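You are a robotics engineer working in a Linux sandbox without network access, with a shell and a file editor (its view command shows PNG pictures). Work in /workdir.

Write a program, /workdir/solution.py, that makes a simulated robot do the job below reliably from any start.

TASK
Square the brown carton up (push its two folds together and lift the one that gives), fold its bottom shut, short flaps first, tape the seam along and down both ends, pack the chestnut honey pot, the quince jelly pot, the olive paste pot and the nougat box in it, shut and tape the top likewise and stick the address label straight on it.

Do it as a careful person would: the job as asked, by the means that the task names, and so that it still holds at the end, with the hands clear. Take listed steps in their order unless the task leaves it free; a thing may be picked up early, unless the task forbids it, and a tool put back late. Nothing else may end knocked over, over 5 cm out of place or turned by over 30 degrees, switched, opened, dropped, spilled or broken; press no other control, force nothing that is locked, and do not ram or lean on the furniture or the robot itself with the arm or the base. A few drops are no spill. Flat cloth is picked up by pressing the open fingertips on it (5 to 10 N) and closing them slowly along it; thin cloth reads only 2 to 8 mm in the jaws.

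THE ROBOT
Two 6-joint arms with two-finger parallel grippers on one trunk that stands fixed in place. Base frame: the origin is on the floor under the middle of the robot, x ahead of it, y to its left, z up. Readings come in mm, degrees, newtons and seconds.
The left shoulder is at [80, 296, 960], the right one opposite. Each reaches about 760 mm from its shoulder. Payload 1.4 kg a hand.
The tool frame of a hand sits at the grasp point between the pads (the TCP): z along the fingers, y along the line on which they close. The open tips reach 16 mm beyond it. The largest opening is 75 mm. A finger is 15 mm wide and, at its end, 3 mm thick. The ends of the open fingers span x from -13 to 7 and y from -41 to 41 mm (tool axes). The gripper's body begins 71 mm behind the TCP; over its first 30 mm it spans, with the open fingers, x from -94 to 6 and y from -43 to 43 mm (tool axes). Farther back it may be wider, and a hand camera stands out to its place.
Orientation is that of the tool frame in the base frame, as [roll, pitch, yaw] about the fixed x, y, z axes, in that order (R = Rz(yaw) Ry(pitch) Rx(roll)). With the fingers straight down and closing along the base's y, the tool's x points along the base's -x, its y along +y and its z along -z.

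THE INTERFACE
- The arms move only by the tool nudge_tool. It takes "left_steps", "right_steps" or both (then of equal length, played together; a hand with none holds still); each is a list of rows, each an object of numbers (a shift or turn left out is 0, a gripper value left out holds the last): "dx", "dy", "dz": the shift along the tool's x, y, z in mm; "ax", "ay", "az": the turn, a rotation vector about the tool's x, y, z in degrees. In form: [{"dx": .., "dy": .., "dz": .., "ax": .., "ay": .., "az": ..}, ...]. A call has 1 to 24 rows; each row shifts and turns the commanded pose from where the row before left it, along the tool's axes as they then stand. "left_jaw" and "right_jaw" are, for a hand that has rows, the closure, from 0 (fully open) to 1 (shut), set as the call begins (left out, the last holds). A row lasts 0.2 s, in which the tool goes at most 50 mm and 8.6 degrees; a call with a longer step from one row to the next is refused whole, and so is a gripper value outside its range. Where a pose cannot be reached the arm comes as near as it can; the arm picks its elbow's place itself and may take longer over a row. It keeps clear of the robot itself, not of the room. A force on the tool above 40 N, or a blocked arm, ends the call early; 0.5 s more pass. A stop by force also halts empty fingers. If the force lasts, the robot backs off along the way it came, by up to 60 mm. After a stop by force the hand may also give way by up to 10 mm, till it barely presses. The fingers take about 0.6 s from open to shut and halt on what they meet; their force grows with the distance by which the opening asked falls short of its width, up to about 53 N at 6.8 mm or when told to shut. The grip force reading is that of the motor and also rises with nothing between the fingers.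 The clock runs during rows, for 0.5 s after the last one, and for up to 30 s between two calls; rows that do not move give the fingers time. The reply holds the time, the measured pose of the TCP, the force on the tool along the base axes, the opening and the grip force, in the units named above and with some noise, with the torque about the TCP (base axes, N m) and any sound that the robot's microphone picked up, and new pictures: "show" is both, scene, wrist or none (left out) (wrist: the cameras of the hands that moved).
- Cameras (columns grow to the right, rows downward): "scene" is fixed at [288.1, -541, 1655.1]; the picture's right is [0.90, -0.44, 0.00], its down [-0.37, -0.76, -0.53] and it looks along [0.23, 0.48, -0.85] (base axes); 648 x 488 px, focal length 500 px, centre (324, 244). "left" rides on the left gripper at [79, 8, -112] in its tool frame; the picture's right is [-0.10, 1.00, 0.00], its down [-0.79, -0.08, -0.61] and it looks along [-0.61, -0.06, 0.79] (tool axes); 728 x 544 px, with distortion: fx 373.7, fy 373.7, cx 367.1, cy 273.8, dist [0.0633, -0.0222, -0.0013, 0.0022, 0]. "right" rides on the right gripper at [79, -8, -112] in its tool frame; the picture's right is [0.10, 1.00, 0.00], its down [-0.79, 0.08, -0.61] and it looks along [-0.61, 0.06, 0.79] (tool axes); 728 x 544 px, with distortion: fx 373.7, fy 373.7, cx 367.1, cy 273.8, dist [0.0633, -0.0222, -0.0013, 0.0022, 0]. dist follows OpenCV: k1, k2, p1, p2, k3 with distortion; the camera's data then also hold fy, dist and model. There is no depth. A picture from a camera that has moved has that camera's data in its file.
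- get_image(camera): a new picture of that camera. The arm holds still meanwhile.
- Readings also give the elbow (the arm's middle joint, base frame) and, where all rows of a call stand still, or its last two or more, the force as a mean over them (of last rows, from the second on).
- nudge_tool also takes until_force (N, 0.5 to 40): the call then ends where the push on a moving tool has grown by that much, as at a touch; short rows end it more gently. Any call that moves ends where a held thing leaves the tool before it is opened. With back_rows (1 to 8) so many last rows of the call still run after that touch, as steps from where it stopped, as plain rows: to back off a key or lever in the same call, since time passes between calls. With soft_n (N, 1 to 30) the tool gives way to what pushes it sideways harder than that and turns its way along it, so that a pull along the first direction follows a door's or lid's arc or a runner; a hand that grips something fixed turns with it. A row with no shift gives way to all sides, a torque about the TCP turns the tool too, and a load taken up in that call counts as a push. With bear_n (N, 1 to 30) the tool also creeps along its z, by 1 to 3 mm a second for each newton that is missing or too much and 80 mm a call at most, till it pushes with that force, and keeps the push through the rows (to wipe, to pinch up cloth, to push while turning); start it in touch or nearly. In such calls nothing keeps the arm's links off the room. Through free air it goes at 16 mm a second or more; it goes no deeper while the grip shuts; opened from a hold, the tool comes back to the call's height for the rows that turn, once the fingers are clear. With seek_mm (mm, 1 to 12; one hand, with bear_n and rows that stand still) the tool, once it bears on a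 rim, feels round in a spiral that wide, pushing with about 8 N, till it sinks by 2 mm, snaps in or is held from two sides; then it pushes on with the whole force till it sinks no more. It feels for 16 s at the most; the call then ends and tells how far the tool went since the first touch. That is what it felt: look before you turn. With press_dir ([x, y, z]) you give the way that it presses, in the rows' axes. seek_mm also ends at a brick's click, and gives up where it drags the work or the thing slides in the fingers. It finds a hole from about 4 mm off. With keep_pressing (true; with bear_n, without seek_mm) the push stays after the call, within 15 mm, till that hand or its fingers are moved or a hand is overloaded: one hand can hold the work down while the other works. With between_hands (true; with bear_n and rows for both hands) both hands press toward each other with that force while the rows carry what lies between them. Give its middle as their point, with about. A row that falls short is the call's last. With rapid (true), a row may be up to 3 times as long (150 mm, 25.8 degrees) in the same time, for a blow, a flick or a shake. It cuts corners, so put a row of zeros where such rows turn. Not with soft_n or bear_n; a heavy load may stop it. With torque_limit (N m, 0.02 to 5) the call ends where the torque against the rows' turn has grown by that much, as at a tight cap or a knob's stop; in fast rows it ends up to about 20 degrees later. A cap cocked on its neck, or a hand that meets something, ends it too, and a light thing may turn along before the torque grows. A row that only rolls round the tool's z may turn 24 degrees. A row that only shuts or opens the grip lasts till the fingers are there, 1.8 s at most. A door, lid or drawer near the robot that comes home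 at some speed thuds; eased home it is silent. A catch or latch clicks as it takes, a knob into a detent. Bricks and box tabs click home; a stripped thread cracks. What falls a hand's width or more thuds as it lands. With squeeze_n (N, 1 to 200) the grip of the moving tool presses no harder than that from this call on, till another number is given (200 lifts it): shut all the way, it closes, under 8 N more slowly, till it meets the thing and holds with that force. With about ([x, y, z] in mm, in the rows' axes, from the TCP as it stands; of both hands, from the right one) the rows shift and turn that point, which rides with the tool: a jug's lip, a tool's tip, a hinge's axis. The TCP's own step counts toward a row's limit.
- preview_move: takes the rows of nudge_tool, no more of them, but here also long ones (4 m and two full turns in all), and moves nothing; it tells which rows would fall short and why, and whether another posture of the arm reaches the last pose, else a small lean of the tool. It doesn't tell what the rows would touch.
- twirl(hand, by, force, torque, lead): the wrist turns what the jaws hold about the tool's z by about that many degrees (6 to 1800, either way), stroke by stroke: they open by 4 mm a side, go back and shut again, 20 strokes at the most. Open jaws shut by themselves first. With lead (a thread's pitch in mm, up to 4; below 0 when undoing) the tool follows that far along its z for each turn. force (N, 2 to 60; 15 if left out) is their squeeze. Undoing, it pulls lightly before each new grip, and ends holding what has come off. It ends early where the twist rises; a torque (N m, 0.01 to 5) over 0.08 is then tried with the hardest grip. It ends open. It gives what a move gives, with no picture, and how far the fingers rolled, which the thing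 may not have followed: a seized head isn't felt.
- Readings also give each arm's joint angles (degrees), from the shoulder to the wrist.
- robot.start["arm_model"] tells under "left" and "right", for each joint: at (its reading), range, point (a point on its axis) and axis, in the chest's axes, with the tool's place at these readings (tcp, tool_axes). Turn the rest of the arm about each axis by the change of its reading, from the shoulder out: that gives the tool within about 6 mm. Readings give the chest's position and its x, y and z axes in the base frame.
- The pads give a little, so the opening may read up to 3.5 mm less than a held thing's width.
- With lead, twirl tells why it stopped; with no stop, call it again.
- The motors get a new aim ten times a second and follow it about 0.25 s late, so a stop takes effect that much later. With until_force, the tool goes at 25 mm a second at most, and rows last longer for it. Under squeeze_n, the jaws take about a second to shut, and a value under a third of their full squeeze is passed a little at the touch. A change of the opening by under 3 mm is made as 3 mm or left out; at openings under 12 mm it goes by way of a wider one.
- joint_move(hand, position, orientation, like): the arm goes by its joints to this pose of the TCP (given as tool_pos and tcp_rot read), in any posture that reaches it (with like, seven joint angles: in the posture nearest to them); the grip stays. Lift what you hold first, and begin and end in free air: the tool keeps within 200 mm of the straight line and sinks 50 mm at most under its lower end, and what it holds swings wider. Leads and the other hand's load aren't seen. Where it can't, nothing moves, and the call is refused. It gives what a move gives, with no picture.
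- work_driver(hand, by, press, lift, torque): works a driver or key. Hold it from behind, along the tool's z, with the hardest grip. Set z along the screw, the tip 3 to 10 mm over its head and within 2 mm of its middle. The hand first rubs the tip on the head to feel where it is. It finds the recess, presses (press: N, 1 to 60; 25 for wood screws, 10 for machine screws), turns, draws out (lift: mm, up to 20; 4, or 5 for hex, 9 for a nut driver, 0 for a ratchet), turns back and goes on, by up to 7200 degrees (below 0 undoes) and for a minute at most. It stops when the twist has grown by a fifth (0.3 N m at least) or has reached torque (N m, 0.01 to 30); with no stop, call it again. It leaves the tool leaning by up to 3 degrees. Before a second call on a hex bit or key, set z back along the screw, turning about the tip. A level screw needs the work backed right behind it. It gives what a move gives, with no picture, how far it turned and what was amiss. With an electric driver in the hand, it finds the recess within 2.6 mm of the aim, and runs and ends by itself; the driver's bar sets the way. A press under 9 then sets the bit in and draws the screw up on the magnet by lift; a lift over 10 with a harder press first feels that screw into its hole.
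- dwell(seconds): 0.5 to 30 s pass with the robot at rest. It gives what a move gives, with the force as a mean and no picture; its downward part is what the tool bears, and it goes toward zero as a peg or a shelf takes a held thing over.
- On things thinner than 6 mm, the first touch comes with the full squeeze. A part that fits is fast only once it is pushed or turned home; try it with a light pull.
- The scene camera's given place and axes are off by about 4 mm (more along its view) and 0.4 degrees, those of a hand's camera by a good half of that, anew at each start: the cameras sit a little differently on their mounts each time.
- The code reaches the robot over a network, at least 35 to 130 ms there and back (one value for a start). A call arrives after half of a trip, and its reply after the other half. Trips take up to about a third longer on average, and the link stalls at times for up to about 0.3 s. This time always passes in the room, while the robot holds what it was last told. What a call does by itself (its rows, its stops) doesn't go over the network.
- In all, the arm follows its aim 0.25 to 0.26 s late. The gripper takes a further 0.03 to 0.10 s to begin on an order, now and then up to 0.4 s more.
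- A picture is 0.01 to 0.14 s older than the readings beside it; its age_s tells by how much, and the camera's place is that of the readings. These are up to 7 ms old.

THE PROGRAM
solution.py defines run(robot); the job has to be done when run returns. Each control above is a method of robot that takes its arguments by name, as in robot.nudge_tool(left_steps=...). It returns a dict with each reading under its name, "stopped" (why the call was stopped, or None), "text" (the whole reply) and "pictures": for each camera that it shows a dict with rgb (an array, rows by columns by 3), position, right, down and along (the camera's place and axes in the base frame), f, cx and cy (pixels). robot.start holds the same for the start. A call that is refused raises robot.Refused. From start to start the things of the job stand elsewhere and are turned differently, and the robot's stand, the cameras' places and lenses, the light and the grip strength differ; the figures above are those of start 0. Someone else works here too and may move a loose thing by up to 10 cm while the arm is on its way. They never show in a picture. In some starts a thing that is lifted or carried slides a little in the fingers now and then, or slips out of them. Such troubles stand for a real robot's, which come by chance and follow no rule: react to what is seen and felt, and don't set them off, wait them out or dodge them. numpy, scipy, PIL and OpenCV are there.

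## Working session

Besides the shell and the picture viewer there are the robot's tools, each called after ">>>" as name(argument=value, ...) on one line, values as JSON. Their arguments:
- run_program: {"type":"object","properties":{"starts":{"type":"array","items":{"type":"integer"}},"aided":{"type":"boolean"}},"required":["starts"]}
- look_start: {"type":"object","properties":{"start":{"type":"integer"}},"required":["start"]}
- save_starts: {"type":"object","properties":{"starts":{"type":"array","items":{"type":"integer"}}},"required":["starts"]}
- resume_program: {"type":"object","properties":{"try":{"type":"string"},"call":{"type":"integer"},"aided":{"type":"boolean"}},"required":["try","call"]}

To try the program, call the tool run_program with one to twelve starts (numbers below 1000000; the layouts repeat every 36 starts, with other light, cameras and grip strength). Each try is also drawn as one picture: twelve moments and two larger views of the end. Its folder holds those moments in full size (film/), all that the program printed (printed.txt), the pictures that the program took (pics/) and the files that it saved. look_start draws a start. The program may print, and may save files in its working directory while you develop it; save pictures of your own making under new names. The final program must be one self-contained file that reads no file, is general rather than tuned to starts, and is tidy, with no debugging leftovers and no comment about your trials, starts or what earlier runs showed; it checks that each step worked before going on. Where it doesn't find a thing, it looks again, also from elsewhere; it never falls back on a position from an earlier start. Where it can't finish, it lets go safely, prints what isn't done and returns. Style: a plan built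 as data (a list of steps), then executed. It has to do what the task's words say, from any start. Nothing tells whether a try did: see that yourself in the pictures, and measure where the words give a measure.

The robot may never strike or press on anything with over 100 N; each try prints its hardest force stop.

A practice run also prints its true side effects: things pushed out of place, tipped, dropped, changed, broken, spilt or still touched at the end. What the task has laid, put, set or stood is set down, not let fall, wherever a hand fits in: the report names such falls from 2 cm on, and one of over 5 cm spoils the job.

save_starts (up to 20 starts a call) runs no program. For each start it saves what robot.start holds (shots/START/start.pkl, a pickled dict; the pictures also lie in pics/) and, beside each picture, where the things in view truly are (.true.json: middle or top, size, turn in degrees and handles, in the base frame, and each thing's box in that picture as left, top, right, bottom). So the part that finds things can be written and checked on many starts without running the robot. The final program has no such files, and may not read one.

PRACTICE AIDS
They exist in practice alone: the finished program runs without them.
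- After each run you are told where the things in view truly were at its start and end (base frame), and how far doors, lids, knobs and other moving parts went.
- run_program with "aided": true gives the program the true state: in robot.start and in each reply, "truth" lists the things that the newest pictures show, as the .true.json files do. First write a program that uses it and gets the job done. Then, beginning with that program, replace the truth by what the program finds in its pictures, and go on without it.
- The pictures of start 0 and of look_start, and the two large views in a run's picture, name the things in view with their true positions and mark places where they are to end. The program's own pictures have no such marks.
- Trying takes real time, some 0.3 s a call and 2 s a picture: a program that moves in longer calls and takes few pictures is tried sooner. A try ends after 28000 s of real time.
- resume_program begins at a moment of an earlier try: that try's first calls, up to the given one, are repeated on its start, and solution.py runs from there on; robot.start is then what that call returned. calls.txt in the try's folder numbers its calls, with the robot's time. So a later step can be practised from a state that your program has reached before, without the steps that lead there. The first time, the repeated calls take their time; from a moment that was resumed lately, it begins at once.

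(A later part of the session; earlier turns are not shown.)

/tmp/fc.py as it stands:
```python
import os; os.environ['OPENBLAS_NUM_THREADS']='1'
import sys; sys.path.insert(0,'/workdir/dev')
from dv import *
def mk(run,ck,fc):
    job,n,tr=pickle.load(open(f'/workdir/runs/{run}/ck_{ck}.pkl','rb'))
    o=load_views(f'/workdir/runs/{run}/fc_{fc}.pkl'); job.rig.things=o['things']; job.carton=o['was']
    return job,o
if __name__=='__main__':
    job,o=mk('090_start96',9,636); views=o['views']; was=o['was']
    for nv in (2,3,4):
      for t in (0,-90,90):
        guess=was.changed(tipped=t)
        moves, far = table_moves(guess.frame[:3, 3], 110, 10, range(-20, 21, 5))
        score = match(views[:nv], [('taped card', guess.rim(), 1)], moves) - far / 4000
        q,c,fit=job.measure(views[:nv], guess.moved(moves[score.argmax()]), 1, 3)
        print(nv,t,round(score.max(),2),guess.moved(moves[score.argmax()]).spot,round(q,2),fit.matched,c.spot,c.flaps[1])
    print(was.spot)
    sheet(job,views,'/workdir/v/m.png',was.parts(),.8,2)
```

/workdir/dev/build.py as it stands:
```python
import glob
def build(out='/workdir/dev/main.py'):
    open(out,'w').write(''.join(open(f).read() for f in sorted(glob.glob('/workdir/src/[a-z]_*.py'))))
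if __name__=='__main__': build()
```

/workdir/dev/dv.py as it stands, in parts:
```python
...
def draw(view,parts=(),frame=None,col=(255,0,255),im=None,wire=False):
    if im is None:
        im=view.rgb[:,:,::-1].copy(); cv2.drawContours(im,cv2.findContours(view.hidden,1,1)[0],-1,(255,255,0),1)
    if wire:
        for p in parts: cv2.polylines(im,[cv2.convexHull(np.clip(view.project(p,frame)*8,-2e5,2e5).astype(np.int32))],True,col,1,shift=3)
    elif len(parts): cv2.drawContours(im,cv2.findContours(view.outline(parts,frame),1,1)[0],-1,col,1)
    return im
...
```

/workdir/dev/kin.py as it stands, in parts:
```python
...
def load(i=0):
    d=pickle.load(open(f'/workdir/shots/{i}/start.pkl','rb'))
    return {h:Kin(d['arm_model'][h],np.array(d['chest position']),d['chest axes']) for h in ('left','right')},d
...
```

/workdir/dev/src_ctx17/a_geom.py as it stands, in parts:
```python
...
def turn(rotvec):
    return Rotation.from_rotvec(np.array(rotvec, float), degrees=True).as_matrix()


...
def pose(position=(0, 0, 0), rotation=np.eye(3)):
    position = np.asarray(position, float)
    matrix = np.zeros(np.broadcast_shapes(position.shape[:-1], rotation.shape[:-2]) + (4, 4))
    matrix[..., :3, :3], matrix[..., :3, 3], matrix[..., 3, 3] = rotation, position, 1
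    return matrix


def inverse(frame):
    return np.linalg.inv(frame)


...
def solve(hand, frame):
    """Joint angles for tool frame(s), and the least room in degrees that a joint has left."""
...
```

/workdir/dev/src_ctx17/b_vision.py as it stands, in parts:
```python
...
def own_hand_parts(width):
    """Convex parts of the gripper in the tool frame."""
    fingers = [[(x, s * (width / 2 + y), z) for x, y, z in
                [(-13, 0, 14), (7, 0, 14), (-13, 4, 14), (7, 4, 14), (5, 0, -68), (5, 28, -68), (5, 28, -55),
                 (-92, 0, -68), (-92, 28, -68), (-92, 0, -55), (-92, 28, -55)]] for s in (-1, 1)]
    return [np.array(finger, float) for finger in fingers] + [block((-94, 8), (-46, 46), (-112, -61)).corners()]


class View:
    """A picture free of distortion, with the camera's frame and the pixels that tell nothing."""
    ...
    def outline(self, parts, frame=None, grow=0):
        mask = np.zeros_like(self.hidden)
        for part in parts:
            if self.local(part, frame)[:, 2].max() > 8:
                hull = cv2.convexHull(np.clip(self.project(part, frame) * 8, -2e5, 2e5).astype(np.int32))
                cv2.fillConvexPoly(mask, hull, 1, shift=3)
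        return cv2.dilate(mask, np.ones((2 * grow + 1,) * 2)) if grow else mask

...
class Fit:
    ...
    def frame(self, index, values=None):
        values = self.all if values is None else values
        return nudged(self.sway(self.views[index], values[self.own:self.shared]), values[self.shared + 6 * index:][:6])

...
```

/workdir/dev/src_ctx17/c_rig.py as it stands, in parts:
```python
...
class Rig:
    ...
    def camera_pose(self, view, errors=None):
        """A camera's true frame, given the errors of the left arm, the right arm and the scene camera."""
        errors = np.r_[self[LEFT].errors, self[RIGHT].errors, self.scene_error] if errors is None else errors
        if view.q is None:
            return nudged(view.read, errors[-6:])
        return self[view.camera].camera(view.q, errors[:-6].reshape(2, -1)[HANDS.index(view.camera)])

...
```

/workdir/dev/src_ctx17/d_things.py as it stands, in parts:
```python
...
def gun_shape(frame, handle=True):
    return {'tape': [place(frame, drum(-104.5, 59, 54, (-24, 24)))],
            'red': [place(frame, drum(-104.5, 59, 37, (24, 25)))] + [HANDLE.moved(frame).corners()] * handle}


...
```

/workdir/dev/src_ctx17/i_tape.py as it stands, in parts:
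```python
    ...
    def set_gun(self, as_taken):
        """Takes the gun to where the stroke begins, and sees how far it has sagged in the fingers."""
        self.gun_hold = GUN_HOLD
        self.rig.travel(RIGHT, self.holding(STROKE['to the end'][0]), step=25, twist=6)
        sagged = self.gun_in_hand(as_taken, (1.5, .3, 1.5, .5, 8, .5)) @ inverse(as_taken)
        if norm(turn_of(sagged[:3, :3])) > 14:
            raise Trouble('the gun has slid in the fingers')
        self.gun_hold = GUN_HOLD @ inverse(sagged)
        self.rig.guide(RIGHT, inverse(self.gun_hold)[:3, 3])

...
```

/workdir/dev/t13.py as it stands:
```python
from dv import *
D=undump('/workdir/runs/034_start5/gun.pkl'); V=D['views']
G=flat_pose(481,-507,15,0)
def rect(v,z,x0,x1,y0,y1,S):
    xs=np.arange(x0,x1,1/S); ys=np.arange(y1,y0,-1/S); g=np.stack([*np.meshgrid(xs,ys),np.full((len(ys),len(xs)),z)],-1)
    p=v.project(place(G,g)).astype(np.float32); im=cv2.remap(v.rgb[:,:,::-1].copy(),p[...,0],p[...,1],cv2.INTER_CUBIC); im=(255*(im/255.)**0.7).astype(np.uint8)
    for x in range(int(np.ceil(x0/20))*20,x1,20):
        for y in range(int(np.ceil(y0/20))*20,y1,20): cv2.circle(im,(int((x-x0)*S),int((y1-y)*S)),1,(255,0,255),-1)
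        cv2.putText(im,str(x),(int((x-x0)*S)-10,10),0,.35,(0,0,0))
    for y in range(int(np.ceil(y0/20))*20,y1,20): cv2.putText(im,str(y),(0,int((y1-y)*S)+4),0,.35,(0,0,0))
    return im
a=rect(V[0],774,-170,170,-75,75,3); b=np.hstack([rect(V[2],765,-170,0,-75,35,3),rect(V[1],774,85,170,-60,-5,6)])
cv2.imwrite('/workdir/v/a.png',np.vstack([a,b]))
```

```bash
cd /workdir; cat /tmp/t13.py; ls runs | tail -12; ls runs/105_start169 | head -30; ls runs/105_start169/pics | head -30; cat dev/dv.py
```

```text
exec(open('/tmp/fc.py').read().split("if __name__")[0])
import glob,json
def held(v): return inverse(gun_grasp(15+v[0],180.0,-190+v[1])@pose((0,0,v[2]),spin(2,v[3])))
def fit(view,tool):
    f=Fit(lambda v: gun_shape(tool@held(v)),np.zeros(4),(8,4,3,1),[view],48); return f
ims=[]
def show(view,tool,f):
    im=draw(view,sum(gun_shape(tool@held(np.zeros(4))).values(),[]),wire=True,col=(255,255,255))
    ims.append(cv2.resize(draw(view,sum(gun_shape(tool@held(f.values)).values(),[]),f.frame(0),im=im,wire=True),(546,408)))
for p in sorted(glob.glob('/workdir/runs/*/inhand*')):
    d=load_views(p); v=d['views'][0]; f=fit(v,d['tool']); t=d['truth'].get('red tape gun')
    G0,G=d['tool']@GUN_IN_HAND@GUN_MIDDLE,d['tool']@held(f.values)@GUN_MIDDLE
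    tl=lambda G:np.degrees(np.arccos(G[2,2]))
    print(p[14:-4],f.values,round(f.quality,2),f.matched,'| tilt',round(tl(G0)),round(tl(G)),t['tilt'],'yaw',round(yaw_of(G0[:3,0])),round(yaw_of(G[:3,0])),t['yaw'])
    if len(ims)<2: show(v,d['tool'],f)
job,n,tr=pickle.load(open('/workdir/runs/100_start169/ck_20.pkl','rb')); arm=job.rig[RIGHT]
for n in (821,830):
    pic=json.load(open(f'/workdir/runs/101_start169/pics/{n}_right.json')); pic['rgb']=cv2.imread(f'/workdir/runs/101_start169/pics/{n}_right.png')[:,:,::-1]
    v=View(RIGHT,pic,job.rig.casts[RIGHT]); v.q=solve(RIGHT, v.read @ inverse(arm.given_mount))[0]; v.frame=job.rig.camera_pose(v); tool=v.frame@inverse(arm.mount)
    v.hidden|=v.outline(own_hand_parts(21.8), arm.mount, grow=8)
    f=fit(v,tool); G0,G=tool@GUN_IN_HAND@GUN_MIDDLE,tool@held(f.values)@GUN_MIDDLE
    print(n,f.values,round(f.quality,2),f.matched,'| tilt',round(tl(G0)),round(tl(G)),'yaw',round(yaw_of(G0[:3,0])),round(yaw_of(G[:3,0])),G0[:3,3],G[:3,3]); show(v,tool,f)
cv2.imwrite('/workdir/v/m.png',np.vstack([np.hstack(ims[:2]),np.hstack(ims[2:4])]))
099_start112
100_start117
100_start137
100_start158
100_start169
100_start196
100_start213
101_start169
102_start137
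103_start169
104_start213
105_start169
calls.txt
ck_21.pkl
fc_821.pkl
film
film.png
log.txt
pics
printed.txt
solution.py
taped_823.pkl
taped_826.pkl
794_scene.json
794_scene.png
795_scene.json
795_scene.png
797_right.json
797_right.png
805_right.json
805_right.png
814_right.json
814_right.png
882_scene.json
882_scene.png
884_right.json
884_right.png
886_left.json
886_left.png
889_right.json
889_right.png
891_scene.json
891_scene.png
"""development harness: checkpoints, logging"""
import sys, pickle, os, time, traceback, gzip
sys.path.insert(0,'/workdir/dev')
from main import *
import main
np.set_printoptions(precision=1,suppress=True,linewidth=220)
class Proxy:
    def __init__(s,r,n=0): s._r=r; s.n=n; s.start=r.start; s.Refused=r.Refused; s.truth={}; s.t=0; s.fresh={}
    def __getattr__(s,k):
        f=getattr(s._r,k)
        def g(**kw):
            r=f(**kw); s.n+=1; s.t=r.get('t',s.t)
            if r.get('truth'): s.fresh={t['name']:t for t in r['truth']}; s.truth.update(s.fresh)
            if r.get('stopped'): print(f'  STOP#{s.n}',r['stopped'][:110])
            for l in r.get('text','').split('\n'):
                if not l.startswith(('heard: rip','left_','right_','t:','chest','left joints','right joints','stopped','taken','force stops','stops so')) and l.strip() and 'stops so far' not in l: print(f'  #{s.n}',l[:150])
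            return r
        return g
def state(job,tag='',cams=('scene',),gun=False,names=()):
    rb=job.rig.robot; T={}; vs=[]
    for c in cams: vs.append(job.rig.picture(c)); T.update(rb.fresh)
    o=f'{tag} #{rb.n} |'
    for n,t in sorted(T.items(),key=lambda k:(k[0].split()[-2:],k[0])):
        if n=='brown carton': o+=f" C{[int(v) for v in t['centre']]} y{t['yaw']:.0f} t{t['tilt']}"
        elif 'flap' in n or 'wall' in n:
            if n.endswith(('right wall','back wall')) and 'brown carton left wall' in T: continue
            o+=' '+''.join(w[0] for w in n.split()[2:]).replace('bf','B').replace('tf','T')+f"{t['now']:.0f}"
        elif ('gun' in n and gun) or ('tape' in n and 'gun' not in n) or any(k in n for k in names): o+=f" {n[:10]}{t.get('centre')} y{t.get('yaw')} t{t.get('tilt')}"
    print(o); return vs
def rep(job,h,tag=''):
    a=job.rig[h]; e=change_between(a.tool,a.goal)
    print(f'{tag} {h[0]} p{a.tool[:3,3]} lag{e[:3]} {e[3:]} F{a.force} w{a.width} q{a.q.round().astype(int)}')
def save(job,name):
    rb=job.rig.robot; job.rig.robot=None; keep={k:job.__dict__.pop(k) for k in ('views','fit') if k in job.__dict__}
    pickle.dump((job,rb.n,rb.truth),open(f'ck_{name}.pkl','wb')); job.rig.robot=rb; job.__dict__.update(keep); print(f'== {name} call {rb.n} t{rb.t}')
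def restore(robot,run,name):
    job,n,truth=pickle.load(open(f'/workdir/runs/{run}/ck_{name}.pkl','rb')); job.rig.robot=Proxy(robot,n); job.rig.robot.truth=truth
    for a in job.rig.arms.values(): a.__dict__.setdefault('aim_known',True)
    job.__dict__.setdefault('gun',None); job.__dict__.setdefault('gun_hold',GUN_HOLD); job.rig.__dict__.setdefault('heard',[]); c=job.carton
    if c is not None and 'tipped' not in c.__dict__: job.keep(Carton(np.r_[place(c.frame,c.folds()[:2].mean(0))[:2],yaw_of(c.frame[:3,2])],c.opened))
    return job
def begin(robot):
    rb=Proxy(robot); rb.truth={t['name']:t for t in robot.start.get('truth',[])}; return Job(rb)
def dump(obj,name):
    for v in obj.get('views',[]): v.likeness={}; v.colours=v.colours.astype(np.float16)
    pickle.dump(obj,open(name,'wb'))
    for v in obj.get('views',[]): v.colours=v.colours.astype(np.float32)
def undump(name):
    obj=pickle.load(open(name,'rb'))
    for v in obj.get('views',[]): v.colours=v.colours.astype(np.float32)
    return obj
def draw(view,parts=(),frame=None,col=(255,0,255),im=None,wire=False):
    if im is None:
        im=view.rgb[:,:,::-1].copy(); cv2.drawContours(im,cv2.findContours(view.hidden,1,1)[0],-1,(255,255,0),1)
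    if wire:
        for p in parts: cv2.polylines(im,[cv2.convexHull(np.clip(view.project(p,frame)*8,-2e5,2e5).astype(np.int32))],True,col,1,shift=3)
    elif len(parts): cv2.drawContours(im,cv2.findContours(view.outline(parts,frame),1,1)[0],-1,col,1)
    return im
def truth_things(job):
    T=job.rig.robot.truth; job.rig.things.pop('unknown',None)
    for n,t in T.items():
        if 'centre' in t and 'size' in t and 'carton' not in n and 'label' not in n.replace('label feeder','') and 'gun' not in n:
            job.rig.things[n]=[Box(flat_pose(*t['centre'][:2],t['yaw'],t['centre'][2]),t['size'])]
    print(list(job.rig.things))
def tip_pose(point,rotation): return pose(point-rotation@TIP,rotation)
def pad_pose(point,rotation,width,side): return pose(point-rotation@vec(-1,side*width/2,15),rotation)
def check(job,h,T,skip=('table','carton','other'),w=None):
    q,room=job.rig[h].reach(T); c=job.rig.clearance(h,q,skip=skip,width=w); print(h,q.round(),round(float(room)),round(float(c))); return room>0 and c>-3
def tilts(rig,n,z,spread,x=None):
    zz=unit(unit(z)+rig.random.normal(0,1,(n,3))*rig.random.uniform(0,spread,(n,1)))
    R=axes(zz,rig.random.normal(0,1,(n,3)) if x is None else np.broadcast_to(x,(n,3))+rig.random.normal(0,spread,(n,3)))
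    return R,np.degrees(np.arccos(np.clip(zz@unit(z),-1,1)))
def spot_of(job):
    x,y,yaw=job.carton.spot; F=flat_pose(x,y,yaw,0)
    return (lambda s,u,z: place(F,[u,110-s,z])),F[:3,0],F[:3,1]
def now(job,*names):
    T=job.rig.robot.truth; return [T.get('brown carton '+n,{}).get('now') for n in names]
def cs(job,tag=''):
    c=job.carton; print(f'{tag} fit {c.spot} o{c.opened:.0f} B{c.flaps[0].round().astype(int)} T{c.flaps[1].round().astype(int)} q{job.fit.quality:.2f}/{job.fit.matched}')
def sheet(job,views,name,parts=None,scale=.6,cols=3):
    ims=[cv2.resize(draw(v,job.carton.parts() if parts is None else parts,wire=True),(int(728*scale),int(544*scale)),interpolation=cv2.INTER_AREA) for v in views]
    ims+=[ims[0]*0]*(-len(ims)%min(cols,len(ims))); cv2.imwrite(name,np.vstack([np.hstack(ims[i:i+cols]) for i in range(0,len(ims),cols)]))
def why(rig,hand,ways,cost=0,skip=(),width=None,work=None,margin=0,need=0,other=None,apart=0):
    q,room=rig[hand].reach(ways); ok=np.where(room.min(1)>3)[0]; print(' WHY',hand,'reach',len(ok),'of',len(q),'per pt',(room>3).sum(0))
    if not len(ok): k=room.min(1).argmax(); print('  best room',room[k],q[k,room[k].argmin()]); return
    ok=ok[:1200]; g=np.concatenate([rig.clearance(hand,q[p],skip,width,work,other) for p in np.array_split(ok,len(ok)//40+1)]); print('  clear per pt',(g>0).sum(0))
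    k=ok[g.min(1).argmax()]; m,r=rig[hand].balls(q[k],width); out=[]
    for n,bs in [('trunk',TRUNK),*rig.things.items(),('work',work or [])]:
        if n in skip: continue
        for i,b in enumerate(bs):
            d=b.distance(m)-r
            if n=='work': d[...,-20:]+=MAY_TOUCH
            j=np.unravel_index(d.argmin(),d.shape); out.append((round(float(d.min())),n,i,'pt',int(j[0]),'ball',int(j[1])))
    o=rig[LEFT if hand==RIGHT else RIGHT].balls(other); d=(norm(m[...,:,None,:]-o[0][...,None,:,:])-o[1]-r[:,None]-8); j=np.unravel_index(d.argmin(),d.shape); out.append((round(float(d.min())),'other',[int(v) for v in j]))
    print('  gaps',g[g.min(1).argmax()],'z',ways[k,0,:3,2]*100,ways[k,-1,:3,2]*100,sorted(out,key=lambda v:v[0])[:3])
_choose=Rig.choose
def _c(s,*a,**k):
    try: return _choose(s,*a,**k)
    except Trouble:
        if VERBOSE[0]: why(s,*a,**k)
        raise
Rig.choose=_c; VERBOSE=[True]
def gun_truth(job):
    t=[t for n,t in job.rig.robot.truth.items() if 'gun' in n][0]; return flat_pose(*t['centre'][:2],t['yaw'],749)@pose((141,-50.5,0))
def tq(job,h): return np.array(job.rig.reply.get(h+'_ft_torque',[0,0,0]))*10
def others(job,skip=('carton','pot','nougat','feeder','leaflet')):
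    for n,t in job.rig.robot.fresh.items():
        if not any(k in n for k in skip): print('   ',{k:v for k,v in t.items() if k not in('box',)})
def snap(job,name,target,direction,dist=260,hand=LEFT,**k):
    v=job.rig.look(hand,target,direction,dist,**k)
    if v is not None: cv2.imwrite(name,v.rgb[:,:,::-1])
    else: print('no view',name)
    return v
LOG=[]
_play=Rig.play
def _p(s,rows,*a,**k):
    r=_play(s,rows,*a,**k)
    if 0: LOG.append(dict(hand=h,aim=s[h].aim,read=s[h].read,force=s[h].force,torque=np.array(s.reply.get(h+'_ft_torque',[0,0,0])),tag=TAG[0]))
    return r
Rig.play=_p; TAG=['']
def tube(job,tag=''):
    rb=job.rig.robot; job.rig.picture('scene'); T=rb.fresh
    ax=[t['axis'] for n,t in T.items() if n.endswith('wall')]
    print(tag,f'#{rb.n}','axis',ax[:1],{n.split()[2][0]:[int(v) for v in t['centre']] for n,t in T.items() if n.endswith('wall')},[int(v) for v in T.get('brown carton',{}).get('centre',[])])
def truth_goods(job):
    for n in GOODS:
        t=job.rig.robot.truth[n]; job.rig.things[n]=[good_at(n,t['centre'][0]-4,t['centre'][1]-2,t['yaw'])]
def goods(job,tag='',cams=('scene',)):
    T={}
    for c in cams: job.rig.picture(c); T.update(job.rig.robot.fresh)
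    print(tag,*[f"{n[:3]}{[int(v) for v in t['centre']]} t{t['tilt']}" for n,t in T.items() if n in GOODS or n=='brown carton'])
def pack_views(job,views,name,**more):
    out=[dict(camera=v.camera,frame=v.frame,focal=v.focal,centre=v.centre,q=v.q,read=v.read,cast=job.rig.casts[v.camera],rgb=cv2.imencode('.jpg',v.rgb[:,:,::-1],[cv2.IMWRITE_JPEG_QUALITY,97,cv2.IMWRITE_JPEG_SAMPLING_FACTOR,cv2.IMWRITE_JPEG_SAMPLING_FACTOR_444])[1],hidden=cv2.imencode('.png',v.hidden)[1]) for v in views if v is not None]
    pickle.dump(dict(views=out,truth=job.rig.robot.truth,**more),open(name,'wb'))
def load_views(name):
    o=pickle.load(open(name,'rb')); vs=[]
    for d in o['views']:
        F=d['frame']; v=View(d['camera'],dict(rgb=cv2.imdecode(d['rgb'],1)[:,:,::-1],f=d['focal'][0],fy=d['focal'][1],cx=d['centre'][0],cy=d['centre'][1],position=F[:3,3],right=F[:3,0],down=F[:3,1],along=F[:3,2]),d['cast'])
        v.hidden=cv2.imdecode(d['hidden'],0); v.q=d['q']; v.read=d['read']; vs.append(v)
    o['views']=vs; return o
```

```bash
cd /workdir; cat src/b_vision.py; grep -n "GUN_\|def gun" src/d_things.py | head -30
```

```text
# ---------------------------------------------------------------- pictures

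TABLE_TINT = vec(-0.23, -0.25)


def ramp(values, zero, one):
    return np.clip((values - zero) / (one - zero), 0, 1)


def log_colours(rgb):
    """Per pixel: log(red / green), log(blue / green), log(green)."""
    level = np.log(cv2.GaussianBlur(rgb.astype(np.float32), (0, 0), 0.8) + 4)
    return np.dstack([level[..., 0] - level[..., 1], level[..., 2] - level[..., 1], level[..., 1]])


def colour_cast(rgb):
    """A camera's colour cast and brightness, taken from the green table."""
    colours = log_colours(rgb)
    green = (colours[..., 0] < -0.05) & (colours[..., 1] < -0.1) & (colours[..., 2] > 3.8)
    if green.mean() < 0.01:
        return vec(0, 0, 4.8)
    return np.median(colours[green], 0) - np.r_[TABLE_TINT, 0]


COLOURS = {
    'table': lambda r, b, v: ramp(r, -0.04, -0.14) * ramp(b, 0, -0.1) * ramp(b, -0.85, -0.5) * ramp(v, -1.3, -0.9),
    'card': lambda r, b, v: (np.minimum(ramp(r, -0.2, 0.17), ramp(b, -0.1, -0.32)) * ramp(r, 0.5, 0.36)
                             * ramp(b, -0.85, -0.62) * ramp(v, -2.0, -1.3)),
    'red': lambda r, b, v: ramp(r, 0.1, 0.8) * ramp(b, -0.9, -0.55),
    'tape': lambda r, b, v: ramp(b, -0.45, -0.95) * ramp(r, 0.0, 0.25),
    'yellow': lambda r, b, v: ramp(r, -0.1, 0.02) * ramp(r, 0.32, 0.22) * ramp(b, -0.4, -0.52) * ramp(b, -1.0, -0.8),
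    'olive': lambda r, b, v: ramp(b, -0.45, -0.75) * ramp(r, 0.1, -0.05),
    'other': lambda r, b, v: np.maximum.reduce([ramp(r, -0.18, 0), ramp(b, -0.4, -0.8), ramp(b, -0.15, 0.2)]),
    'white': lambda r, b, v: ramp(np.hypot(r, b), 0.3, 0.1) * ramp(v, -0.1, 0.4),
    'blue': lambda r, b, v: ramp(b - r, 0.15, 0.6),
    'dark': lambda r, b, v: ramp(np.hypot(r + 0.06, b - 0.05), 0.26, 0.14) * ramp(v, 0.25, -0.1),
    'taped card': lambda *tint: np.minimum(COLOURS['card'](*tint) + COLOURS['tape'](*tint), 1),
}


def camera_frame(picture):
    axes_given = np.array([picture['right'], picture['down'], picture['along']], float).T
    return pose(picture['position'], Rotation.from_matrix(axes_given).as_matrix())


def own_hand_parts(width):
    """Convex parts of the gripper in the tool frame."""
    fingers = [[(x, s * (width / 2 + y), z) for x, y, z in
                [(-13, 0, 14), (7, 0, 14), (-13, 4, 14), (7, 4, 14), (5, 0, -68), (5, 28, -68), (5, 28, -55),
                 (-92, 0, -68), (-92, 28, -68), (-92, 0, -55), (-92, 28, -55)]] for s in (-1, 1)]
    return [np.array(finger, float) for finger in fingers] + [block((-94, 8), (-46, 46), (-112, -61)).corners()]


class View:
    """A picture free of distortion, with the camera's frame and the pixels that tell nothing."""

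    def __init__(self, camera, picture, cast):
        self.camera, self.read = camera, camera_frame(picture)
        self.frame, self.q = self.read, None
        self.focal, self.centre = vec(picture['f'], picture.get('fy', picture['f'])), vec(picture['cx'], picture['cy'])
        self.rgb = np.ascontiguousarray(picture['rgb'])
        self.hidden = np.zeros(self.rgb.shape[:2], np.uint8)
        if 'dist' in picture:
            lens = np.array([[self.focal[0], 0, self.centre[0]], [0, self.focal[1], self.centre[1]], [0, 0, 1]])
            self.rgb = cv2.undistort(self.rgb, lens, np.array(picture['dist'], float))
            inside = cv2.undistort(255 - self.hidden, lens, np.array(picture['dist'], float))
            self.hidden = cv2.dilate((inside < 250).astype(np.uint8), np.ones((5, 5)))
        self.colours = log_colours(self.rgb) - cast.astype(np.float32)
        self.likeness = {}

    def like(self, colour):
        if colour not in self.likeness:
            self.likeness[colour] = COLOURS[colour](*np.moveaxis(self.colours, 2, 0)).astype(np.float32)
        return self.likeness[colour]

    def local(self, points, frame=None):
        frame = self.frame if frame is None else frame
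        return (np.asarray(points, float) - frame[:3, 3]) @ frame[:3, :3]

    def project(self, points, frame=None):
        local = self.local(points, frame)
        return local[..., :2] / np.maximum(local[..., 2:], 8) * self.focal + self.centre

    def outline(self, parts, frame=None, grow=0):
        mask = np.zeros_like(self.hidden)
        for part in parts:
            if self.local(part, frame)[:, 2].max() > 8:
                hull = cv2.convexHull(np.clip(self.project(part, frame) * 8, -2e5, 2e5).astype(np.int32))
                cv2.fillConvexPoly(mask, hull, 1, shift=3)
        return cv2.dilate(mask, np.ones((2 * grow + 1,) * 2)) if grow else mask

    def hide_balls(self, middles, radii):
        for pixel, depth, radius in zip(self.project(middles), self.local(middles)[:, 2], radii):
            if depth > radius + 20 and np.abs(pixel).max() < 3000:
                cv2.circle(self.hidden, tuple(int(p) for p in pixel), int((radius + 5) * self.focal[0] / depth), 1, -1)

    def at(self, image, pixels, outside=0.0, order=1):
        return map_coordinates(image, [pixels[..., 1], pixels[..., 0]], order=order, cval=outside)

    def sees(self, points):
        return (self.at(self.hidden, self.project(points), 1, 0) == 0) & (self.local(points)[..., 2] > 20)

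    def sample(self, colour, points):
        """How much of the colour shows at these points; 0 where they can't be seen."""
        return self.at(self.like(colour), self.project(points)) * self.sees(points)


def rim_samples(view, frame, parts, hidden, gap):
    """Points along the outline of convex parts: (corner, corner, share), their pixels and outward normals."""
    corners, pairs, first = view.project(np.vstack(parts), frame), [], 0
    ahead = view.local(np.vstack(parts), frame)[:, 2] > 15
    for part in parts:
        hull = first + cv2.convexHull(corners[first:first + len(part)].astype(np.float32), returnPoints=False).ravel()
        if ahead[hull].all() and len(hull) > 2:
            pairs += list(zip(hull, np.roll(hull, -1)))
        first += len(part)
    pairs = np.array(pairs, int).reshape(-1, 2)
    counts = np.clip(norm(corners[pairs[:, 1]] - corners[pairs[:, 0]]) / gap + 0.7, 0, 40).astype(int)
    a, b = np.repeat(pairs, counts, 0).T
    share = np.concatenate([(np.arange(n) + 0.5) / n for n in counts if n] or [[]])[:, None]
    points = np.vstack(parts)
    pixels = view.project(points[a] * (1 - share) + points[b] * share, frame)
    along = unit(corners[b] - corners[a])
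    normals = np.c_[along[:, 1], -along[:, 0]]
    covered = view.outline(parts, frame)
    free = view.at(hidden, pixels, 1, 0) == 0
    for out in (1.6, 5):
        free &= view.at(covered, pixels + out * normals, 1, 0) == 0
    return a[free], b[free], share[free], pixels[free], normals[free]


def find_steps(view, image, hidden, pixels, normals, reach, width=3):
    """Where the image drops most along each normal: distance in pixels, and size of the drop."""
    steps = np.arange(-reach - width, reach + width + 1)
    lines = pixels[:, None] + steps[None, :, None] * normals[:, None]
    values, blind = view.at(image, lines), view.at(hidden, lines, 1, 0)
    count = 2 * reach + 1
    drop = sum(values[:, width - k:][:, :count] - values[:, width + k:][:, :count] for k in range(1, width + 1)) / width
    drop[(blind[:, :count] + blind[:, 2 * width:]) > 0] = 0
    best = np.clip((drop * (1 - 0.3 * (steps[width:-width] / reach) ** 2)).argmax(1), 1, count - 2)
    before, peak, after = (drop[np.arange(len(best)), best + k] for k in (-1, 0, 1))
    return best - reach + np.clip(0.5 * (before - after) / np.minimum(before - 2 * peak + after, -1e-6), -1, 1), peak


class Fit:
    """Fits the outlines of a model to pictures.

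    shape(values) gives {colour: convex parts}; screens, in the same form, are where outlines can't be told.
    Each camera may also lie a little off its frame. With sway, the cameras' frames depend on further
    unknowns: sway(view, extra) gives the frame.
    """

    def __init__(self, shape, guess, spread, views, reach=24, screens=(), sway=None, extra_spread=(), gap=12):
        self.shape, self.views, self.gap = shape, views, gap
        self.sway = sway or (lambda view, extra: view.frame)
        self.own, self.shared = len(guess), len(guess) + len(extra_spread)
        slack = [vec(.8, .8, .8, .12, .12, .12) if sway else vec(2.5, 2.5, 2.5, .5, .5, .5) for _ in views]
        self.prior = np.r_[guess, np.zeros(len(extra_spread) + 6 * len(views))]
        self.spread = np.concatenate([spread, extra_spread] + slack)
        self.all = self.prior.copy()
        self.hidden = [{colour: view.hidden | view.outline(parts, grow=2) for colour, parts in dict(screens).items()}
                       for view in views]
        for radius in [r for r in (48, 36, 24, 24, 16, 16, 10, 10, 6, 4, 4) if r <= reach]:
            self.improve(radius)
        self.values, self.extra = self.all[:self.own], self.all[self.own:self.shared]

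    def frame(self, index, values=None):
        values = self.all if values is None else values
        return nudged(self.sway(self.views[index], values[self.own:self.shared]), values[self.shared + 6 * index:][:6])

    def improve(self, radius):
        tiny, unit_steps = 1e-3, np.eye(len(self.all))
        shapes = [self.shape(self.all[:self.own] + tiny * step[:self.own]) for step in unit_steps[:self.own]]
        shape, slopes, misses, looked = self.shape(self.all[:self.own]), [], [], 0
        for index, view in enumerate(self.views):
            frame = self.frame(index)
            others = [*range(self.own, self.shared), *range(self.shared + 6 * index, self.shared + 6 * index + 6)]
            frames = [self.frame(index, self.all + tiny * unit_steps[k]) for k in others]
            for colour, parts in shape.items():
                hidden = self.hidden[index].get(colour, view.hidden)
                a, b, share, pixels, normals = rim_samples(view, frame, parts, hidden, self.gap)
                miss, drop = find_steps(view, view.like(colour), hidden, pixels, normals, radius)
                good, looked = drop > 0.3, looked + len(a)

                def across(model, camera):
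                    points = np.vstack(model[colour])
                    moved = view.project(points[a] * (1 - share) + points[b] * share, camera) - pixels
                    return (moved * normals).sum(1)[good] / tiny
                slope = np.zeros((good.sum(), len(self.all)))
                slope[:, :self.own] = np.transpose([across(model, frame) for model in shapes])
                slope[:, others] = np.transpose([across(shape, camera) for camera in frames])
                slopes.append(slope)
                misses.append(miss[good])
        slope, miss, scale = np.vstack(slopes), np.concatenate(misses), max(radius / 4, 0.9)
        change, stiffness = np.zeros(len(self.all)), self.spread ** -2.0
        for soften in (3, 1.5, 1, 1):
            weight = 1 / (1 + ((miss - slope @ change) / (scale * soften)) ** 2) / (2 * scale) ** 2
            system = slope.T @ (slope * weight[:, None]) + np.diag(stiffness)
            change = np.linalg.solve(system, slope.T @ (weight * miss) + stiffness * (self.prior - self.all))
        self.all = self.all + change
        self.matched = int((np.abs(miss - slope @ change) < 2).sum())
        self.quality = self.matched / max(looked, 1)
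        self.system, self.doubt = system, np.sqrt(np.diag(np.linalg.inv(system)))[:self.own]


def table_moves(about, reach, step, turns=(0,)):
    """Ways in which a thing may have been shifted on the table and turned about a point; and how far."""
    steps = np.arange(-int(reach / step), int(reach / step) + 1) * step
    x, y, yaw = np.reshape(np.meshgrid(steps, steps, turns), (3, -1))
    return pose(about + np.c_[x, y, 0 * x], spin(2, yaw)) @ pose(-about), np.hypot(x, y) + 2 * np.abs(yaw)


def match(views, marks, frames):
    """For each frame of a thing, how well its marks (colour, points, weight) show: 1 at best.

    Points may come with normals; they then count only where they face the camera.
    """
    score, turns = np.zeros(len(frames)), np.swapaxes(frames[:, :3, :3], 1, 2)
    for colour, given, weight in marks:
        given = np.asarray(given, float)
        points, shown, seen = given[:, :3] @ turns + frames[:, None, :3, 3], 0.0, 0.0
        for view in views:
            pixels = np.rint(view.project(points)).astype(int)
            column, row = (np.clip(pixels[..., k], 0, size - 1) for k, size in enumerate(view.hidden.shape[::-1]))
            sees = (view.hidden[row, column] == 0) & (column == pixels[..., 0]) & (row == pixels[..., 1])
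            if given.shape[1] > 3:
                sees &= (unit(view.frame[:3, 3] - points) * (given[:, 3:] @ turns)).sum(-1) > 0.3
            shown, seen = shown + (view.like(colour)[row, column] * sees).mean(1), seen + sees.mean(1)
        score += weight * (shown + 0.06) / (seen + 0.15)
    return score
6:ROLLER, GUN_HEIGHT = 12.0, 29.0
7:GUN_MIDDLE = pose((-141, 50, 0))
8:GUN_OUTLINE = np.vstack([drum(-104.5, 59, 54, [0], 12), drum(0, 0, ROLLER, [0], 6), [(-294, 32, 0)]])
12:def gun_shape(frame, handle=True):
17:def gun_boxes(frame):
23:def gun_balls(frame):
29:def gun_grasp(lean, roll=180.0, along=-190.0):
34:GUN_HOLD = gun_grasp(15)
35:GUN_IN_HAND = inverse(GUN_HOLD)
38:def gun_at(point, way, lean):
46:    frames = table_moves(vec(450, -300, TABLE), 450, 8)[0] @ flat_pose(450, -300, 0, TABLE + GUN_HEIGHT)
```

```bash
cd /workdir; cat > /tmp/t14.py <<'F'
exec(open('/tmp/fc.py').read().split("if __name__")[0])
import glob,json
job,n,tr=pickle.load(open('/workdir/runs/100_start169/ck_20.pkl','rb')); arm=job.rig[RIGHT]
def get(run,n):
    pic=json.load(open(f'/workdir/runs/{run}/pics/{n}_right.json')); pic['rgb']=cv2.imread(f'/workdir/runs/{run}/pics/{n}_right.png')[:,:,::-1]
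    v=View(RIGHT,pic,job.rig.casts[RIGHT]); v.q=solve(RIGHT, v.read @ inverse(arm.given_mount))[0]; v.frame=job.rig.camera_pose(v); tool=v.frame@inverse(arm.mount)
    v.hidden|=v.outline(own_hand_parts(21.8), arm.mount, grow=8); return v,tool
def fit(v,tool,guess,spread):
    f=Fit(lambda off: gun_shape(tool @ pose(off[:3], turn(off[3:])) @ guess, handle=False), np.zeros(6), spread,[v], 48, sway=lambda *_: v.frame)
    return f,pose(f.values[:3], turn(f.values[3:])) @ guess
v,tool=get('105_start169',805); f,taken=fit(v,tool,GUN_IN_HAND,(3,3,3,.3,.3,.3)); print('taken',f.values,f.quality)
ims=[cv2.resize(draw(v,sum(gun_shape(tool@taken,handle=False).values(),[]),f.frame(0),wire=True),(546,408))]
for run,n in (('105_start169',814),('101_start169',821),('101_start169',830)):
    v,tool=get(run,n)
    for sp in ((1.5,.3,1.5,.5,8,.5),(.8,.3,.3,.5,8,.5),(.2,.2,.2,.3,8,.3)):
        f,G=fit(v,tool,taken,sp); print(run,n,sp,f.values,round(f.quality,2),f.doubt,'roller',G[:3,3]-taken[:3,3], 'cam',f.all[6:])
    ims.append(cv2.resize(draw(v,sum(gun_shape(tool@G,handle=False).values(),[]),f.frame(0),wire=True),(546,408)))
cv2.imwrite('/workdir/v/m.png',np.vstack([np.hstack(ims[:2]),np.hstack(ims[2:4])]))
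F
python /tmp/t14.py; head -20 runs/105_start169/log.txt | cut -c1-200
```

```text
taken [-1.  -1.6  1.2  0.   0.  -0. ] 0.5975609756097561
105_start169 814 (1.5, 0.3, 1.5, 0.5, 8, 0.5) [-0.1 -0.   2.1 -0.   1.5 -0.1] 0.79 [0.8 0.3 1.2 0.4 1.2 0.4] roller [ 1.2 -0.2 -2.8] cam [-0.5 -0.3  0.2  0.  -0.  -0. ]
105_start169 814 (0.8, 0.3, 0.3, 0.5, 8, 0.5) [-0.1 -0.   0.1 -0.1 -0.3 -0.1] 0.74 [0.6 0.3 0.3 0.4 0.9 0.4] roller [-0.4 -0.2  1. ] cam [-0.5 -0.3  0.1  0.  -0.  -0. ]
105_start169 814 (0.2, 0.2, 0.2, 0.3, 8, 0.3) [-0.  -0.   0.  -0.  -0.3 -0. ] 0.73 [0.2 0.2 0.2 0.3 0.8 0.3] roller [-0.3 -0.1  1. ] cam [-0.6 -0.3  0.   0.  -0.  -0. ]
101_start169 821 (1.5, 0.3, 1.5, 0.5, 8, 0.5) [ 0.8 -0.   0.8  0.  -6.1  0. ] 0.84 [0.8 0.3 1.4 0.5 1.5 0.4] roller [-5.7  0.1 20.1] cam [-0.1 -0.2  0.2  0.  -0.  -0. ]
101_start169 821 (0.8, 0.3, 0.3, 0.5, 8, 0.5) [ 0.6 -0.   0.2 -0.1 -5.2  0.1] 0.79 [0.6 0.3 0.3 0.4 0.5 0.4] roller [-4.8  0.4 16.6] cam [-0.6 -1.   0.7  0.  -0.  -0. ]
101_start169 821 (0.2, 0.2, 0.2, 0.3, 8, 0.3) [ 0.1 -0.   0.1  0.  -6.   0.1] 0.78 [0.2 0.2 0.2 0.3 0.8 0.3] roller [-6.2  0.2 18.8] cam [-0.1 -1.   0.9  0.  -0.  -0. ]
101_start169 830 (1.5, 0.3, 1.5, 0.5, 8, 0.5) [ 0.7 -0.   1.   0.1 -6.2 -0.1] 0.78 [0.8 0.3 1.4 0.5 1.6 0.4] roller [-5.7 -0.4 20.4] cam [-0.2 -0.1  0.3  0.  -0.   0. ]
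101_start169 830 (0.8, 0.3, 0.3, 0.5, 8, 0.5) [ 0.6 -0.   0.2 -0.  -5.1  0. ] 0.76 [0.6 0.3 0.3 0.4 0.5 0.4] roller [-4.7  0.  16.3] cam [-0.7 -0.8  0.9  0.  -0.1 -0. ]
101_start169 830 (0.2, 0.2, 0.2, 0.3, 8, 0.3) [ 0.1 -0.   0.1 -0.  -5.2  0. ] 0.78 [0.2 0.2 0.2 0.3 0.4 0.3] roller [-5.3  0.1 16.4] cam [-0.6 -0.9  1.3  0.  -0.1 -0. ]
>> 21 tape its top 0s
   grasp [-0.9 -1.3 -0.5 -0.5  0.2 -0.2] 21.8
   in hand [-1.  -1.4  1.3  0.   0.  -0. ] 0.6
left [59.6 24.6  0. ] [369.6 -42.  881.9] [ 31.4 -47.9 -81.9] [ 31.4 -47.9 -81.9]
   in hand [-0.8 -0.1  2.2  0.   1.2 -0.3] 0.79
  row -55 -40 -20 | -57 -4 -39 | F -1 1 -2 | L 5 1 15 | 0
  row -32 -42 -46 | -42 -5 -48 | F 4 3 -2 | L 5 0 17 | 0
  row -26 -44 -46 | -27 -1 -47 | F -6 -2 -8 | L 5 0 15 | 0
   feel [ 5.5 10.3 10.8 10.9 11.2 11.3] -6.00351714056929
  row -20 -44 -46 | -7 1 -43 | F -1 1 -3 | L 5 0 17 | 1
  row -20 -33 -46 | -7 2 -35 | F -6 -2 -8 | L 4 0 16 | 2
  row -20 -21 -46 | -7 2 -22 | F -6 -1 -8 | L 4 0 16 | 2
  row -20 -9 -46 | -7 1 -10 | F -6 0 -8 | L 5 0 17 | 3
  row -20 -4 -44 | -9 0 -2 | F -7 -3 -5 | L 3 1 16 | 3
  row -22 14 -35 | -6 2 17 | F -2 -1 -6 | L 4 1 16 | 3
  row -10 16 -24 | 11 5 18 | F -4 -2 -3 | L 5 2 15 | 3
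  row 0 15 -12 | 21 1 18 | F -4 -2 -2 | L 4 0 17 | 3
  row 6 12 0 | 21 -7 19 | F -1 -3 1 | L 4 1 15 | 4
  row 11 12 0 | 18 -4 17 | F -2 -1 5 | L 3 1 15 | 5
  row 32 12 0 | 21 -3 17 | F -2 -3 3 | L 5 1 15 | 5
```

View /workdir/v/m.png

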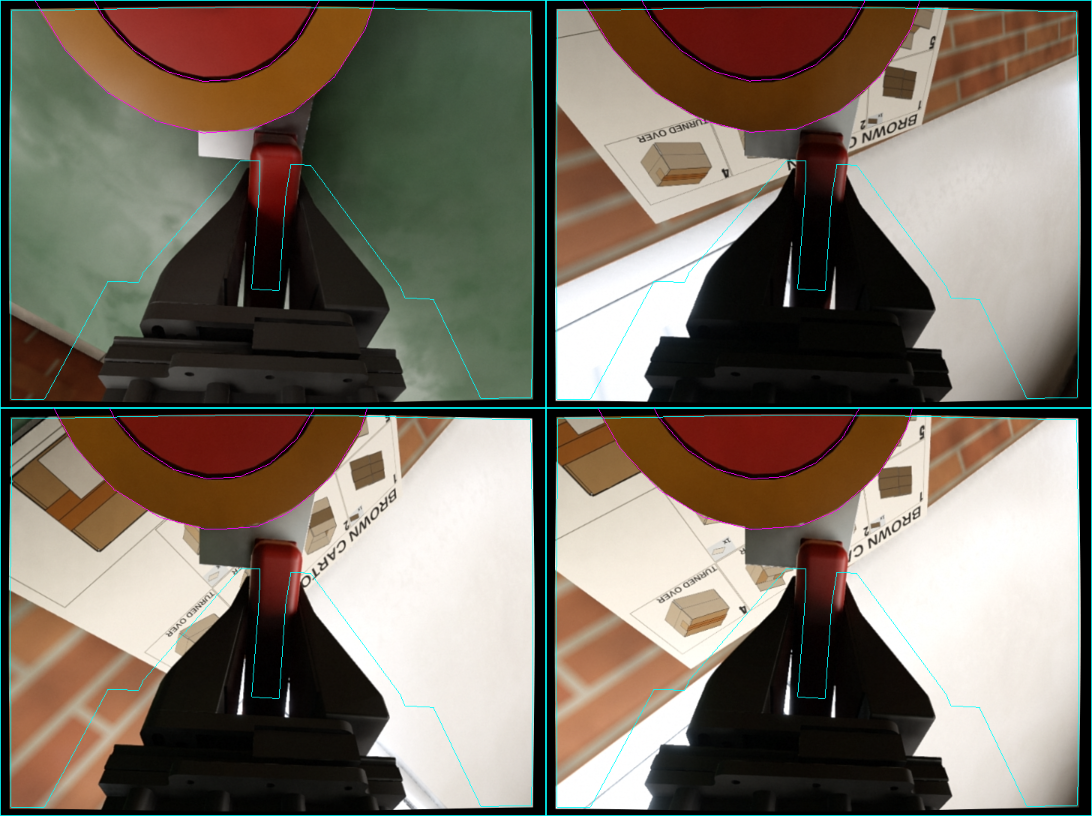

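```bash
cd /workdir; sed -i 's/(1.5, .3, 1.5, .5, 8, .5)/(.8, .3, .5, .5, 8, .5)/' src/i_tape.py; python dev/build.py; grep -n "print(\|HOOK\|chosen\|self\.reply\|self\.cost\|self\.k\b\|self\.fit\b\|\.system\|\.doubt" src/*.py | cut -c1-190
```

```text
src/b_vision.py:205:        self.system, self.doubt = system, np.sqrt(np.diag(np.linalg.inv(system)))[:self.own]
src/c_rig.py:182:                self.chosen = vec(room[best], gap[total.argmin()], least)
src/c_rig.py:262:            reply = self.reply = self.robot.nudge_tool(**steps, **options)
src/c_rig.py:380:        print('   feel', np.array(went), self[hand].force @ way)
src/e_job.py:5:def HOOK(*a): pass
src/e_job.py:27:HOOKING = {LEFT: 30.0, RIGHT: 70.0}
src/e_job.py:70:                print('RETRY', trouble)
src/e_job.py:137:        self.views, self.fit = views[2:], fit
src/e_job.py:171:        print('table', self.front, self.side, 'bench', self.bench, self.packing)
src/e_job.py:224:            print('   found', *[(round(float(q), 2), s.tipped) for q, s, _ in found])
src/e_job.py:225:            quality, best, self.fit = max(found, key=lambda one: one[0])
src/e_job.py:237:        self.k = self.rig.choose(hand, *offers, ('carton', *skip), width, work, other=other)
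src/e_job.py:238:        way = offers[0][self.k]
src/e_job.py:239:        print(hand, self.rig.chosen, way[1, :3, 3], way[1, :3, 2] * 100, way[-1, :3, 2] * 100)
src/e_job.py:253:            print('   off', k, *[o[:3] for o in off.values()], *[rig[hand].force for hand in ways])
src/e_job.py:264:        print('   grasp', off[hand], rig[hand].width)
src/f_square.py:24:        ways, cost = self.low_ways(carton, carton.ahead, (25, 38, 45), (-20, 20), points, HOOKING[LEFT])
src/f_square.py:25:        return ways[self.rig.choose(LEFT, ways[:, [0, 1, -2]], cost, ['carton', *skip], HOOKING[LEFT], [], other=other, apart=14)]
src/f_square.py:41:        ways, cost = self.low_ways(carton, carton.left, (25, 45, 55), (-50, 35), points, HOOKING[RIGHT])
src/f_square.py:42:        return ways[self.rig.choose(RIGHT, ways[:, [0, 1, 7, 11, -1]], cost, ['carton', *skip], HOOKING[RIGHT], [],
src/f_square.py:48:        rig.travel(hand, way[0], jaws={hand: HOOKING[hand]}, margin=15)
src/f_square.py:49:        rig.guide(hand, TIP - np.sign(way[0, 2, 1]) * (HOOKING[hand] / 2 + TIP_HALF[1]) * Y)
src/f_square.py:54:            HOOK(self, 'finger', hand, missed[-1])
src/f_square.py:78:        self.cost = np.sort(cost)[0]
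src/f_square.py:118:                    self.fit = Fit(flat_shape, guess, (15, 15, 5), views, 24, {'card': self.screens('carton', 'leaflet')})
src/f_square.py:119:                    if self.fit.quality > 0.6 and self.fit.matched > 40:
src/f_square.py:120:                        self.keep(was.changed(spot=self.fit.values, opened=FLAT))
src/f_square.py:129:            print('slide', path[0].spot, path[-1].spot, round(self.cost))
src/f_square.py:150:        print('hold', rig.chosen)
src/f_square.py:152:        print('hook', rig.chosen, way[1, :3, 2] * 100)
src/f_square.py:153:        rig.travel(LEFT, way[0], jaws={LEFT: HOOKING[LEFT]}, margin=15)
src/f_square.py:178:        HOOK(self, 'pinned')
src/f_square.py:182:        HOOK(self, 'raised')
src/f_square.py:244:        HOOK(self, 'past')
src/g_flaps.py:80:        print('   bent', *[change_between(rig[hand].tool, way[-2]) for hand, way in ways.items()], *[rig[hand].force for hand in ways])
src/g_flaps.py:129:        HOOK(self, 'locked')
src/g_flaps.py:137:        HOOK(self, 'shortL')
src/g_flaps.py:142:        HOOK(self, 'shorts')
src/g_flaps.py:162:        HOOK(self, 'long')
src/g_flaps.py:231:            HOOK(self, k, off)
src/h_goods.py:34:        print('aside', name, rig.things[name][0].frame[:2, 3])
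src/h_goods.py:60:            print(name, rig.chosen, tilt[k].round(), stretch[k], axis)
src/h_goods.py:71:            print('gone', round(gone))
src/h_goods.py:91:        print('off', off[LEFT], rig[LEFT].force)
src/h_goods.py:124:            print('inside', np.array([top_shows(name, views, rig.things[name][0].frame) for name in GOODS]) * 10)
src/i_tape.py:46:        print('   in hand', fit.values, round(fit.quality, 2))
src/i_tape.py:66:            print('turn', change_between(self.gun @ GUN_MIDDLE, goals[cost.argmin()] @ GUN_MIDDLE), gap[cost.argmin()].round())
src/i_tape.py:110:            HOOK(self, row, missed)
src/i_tape.py:168:        print('rips', rig.heard.count('rip'), torn, rig.heard.count('snap'))
src/i_tape.py:212:            HOOK(self, 'taped', [view], frame)
src/i_tape.py:213:            print('tape seen', hand, view and match([view], [('tape', leg, 1)], moves).max().round(2))
src/j_label.py:20:        print('label', rig.chosen, dip[k].round(), swing[k].round())
src/j_label.py:70:        HOOK(self, 'taped', views, self.label)
src/j_label.py:73:        print('label seen', round(fit.quality, 2), fit.values - guess)
src/k_run.py:36:            print(f'Stopped: {trouble}. Not done:', '; '.join(name for name, *_ in PLAN[index:]))
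src/k_run.py:38:    print('The carton is packed, taped and labelled.')
```

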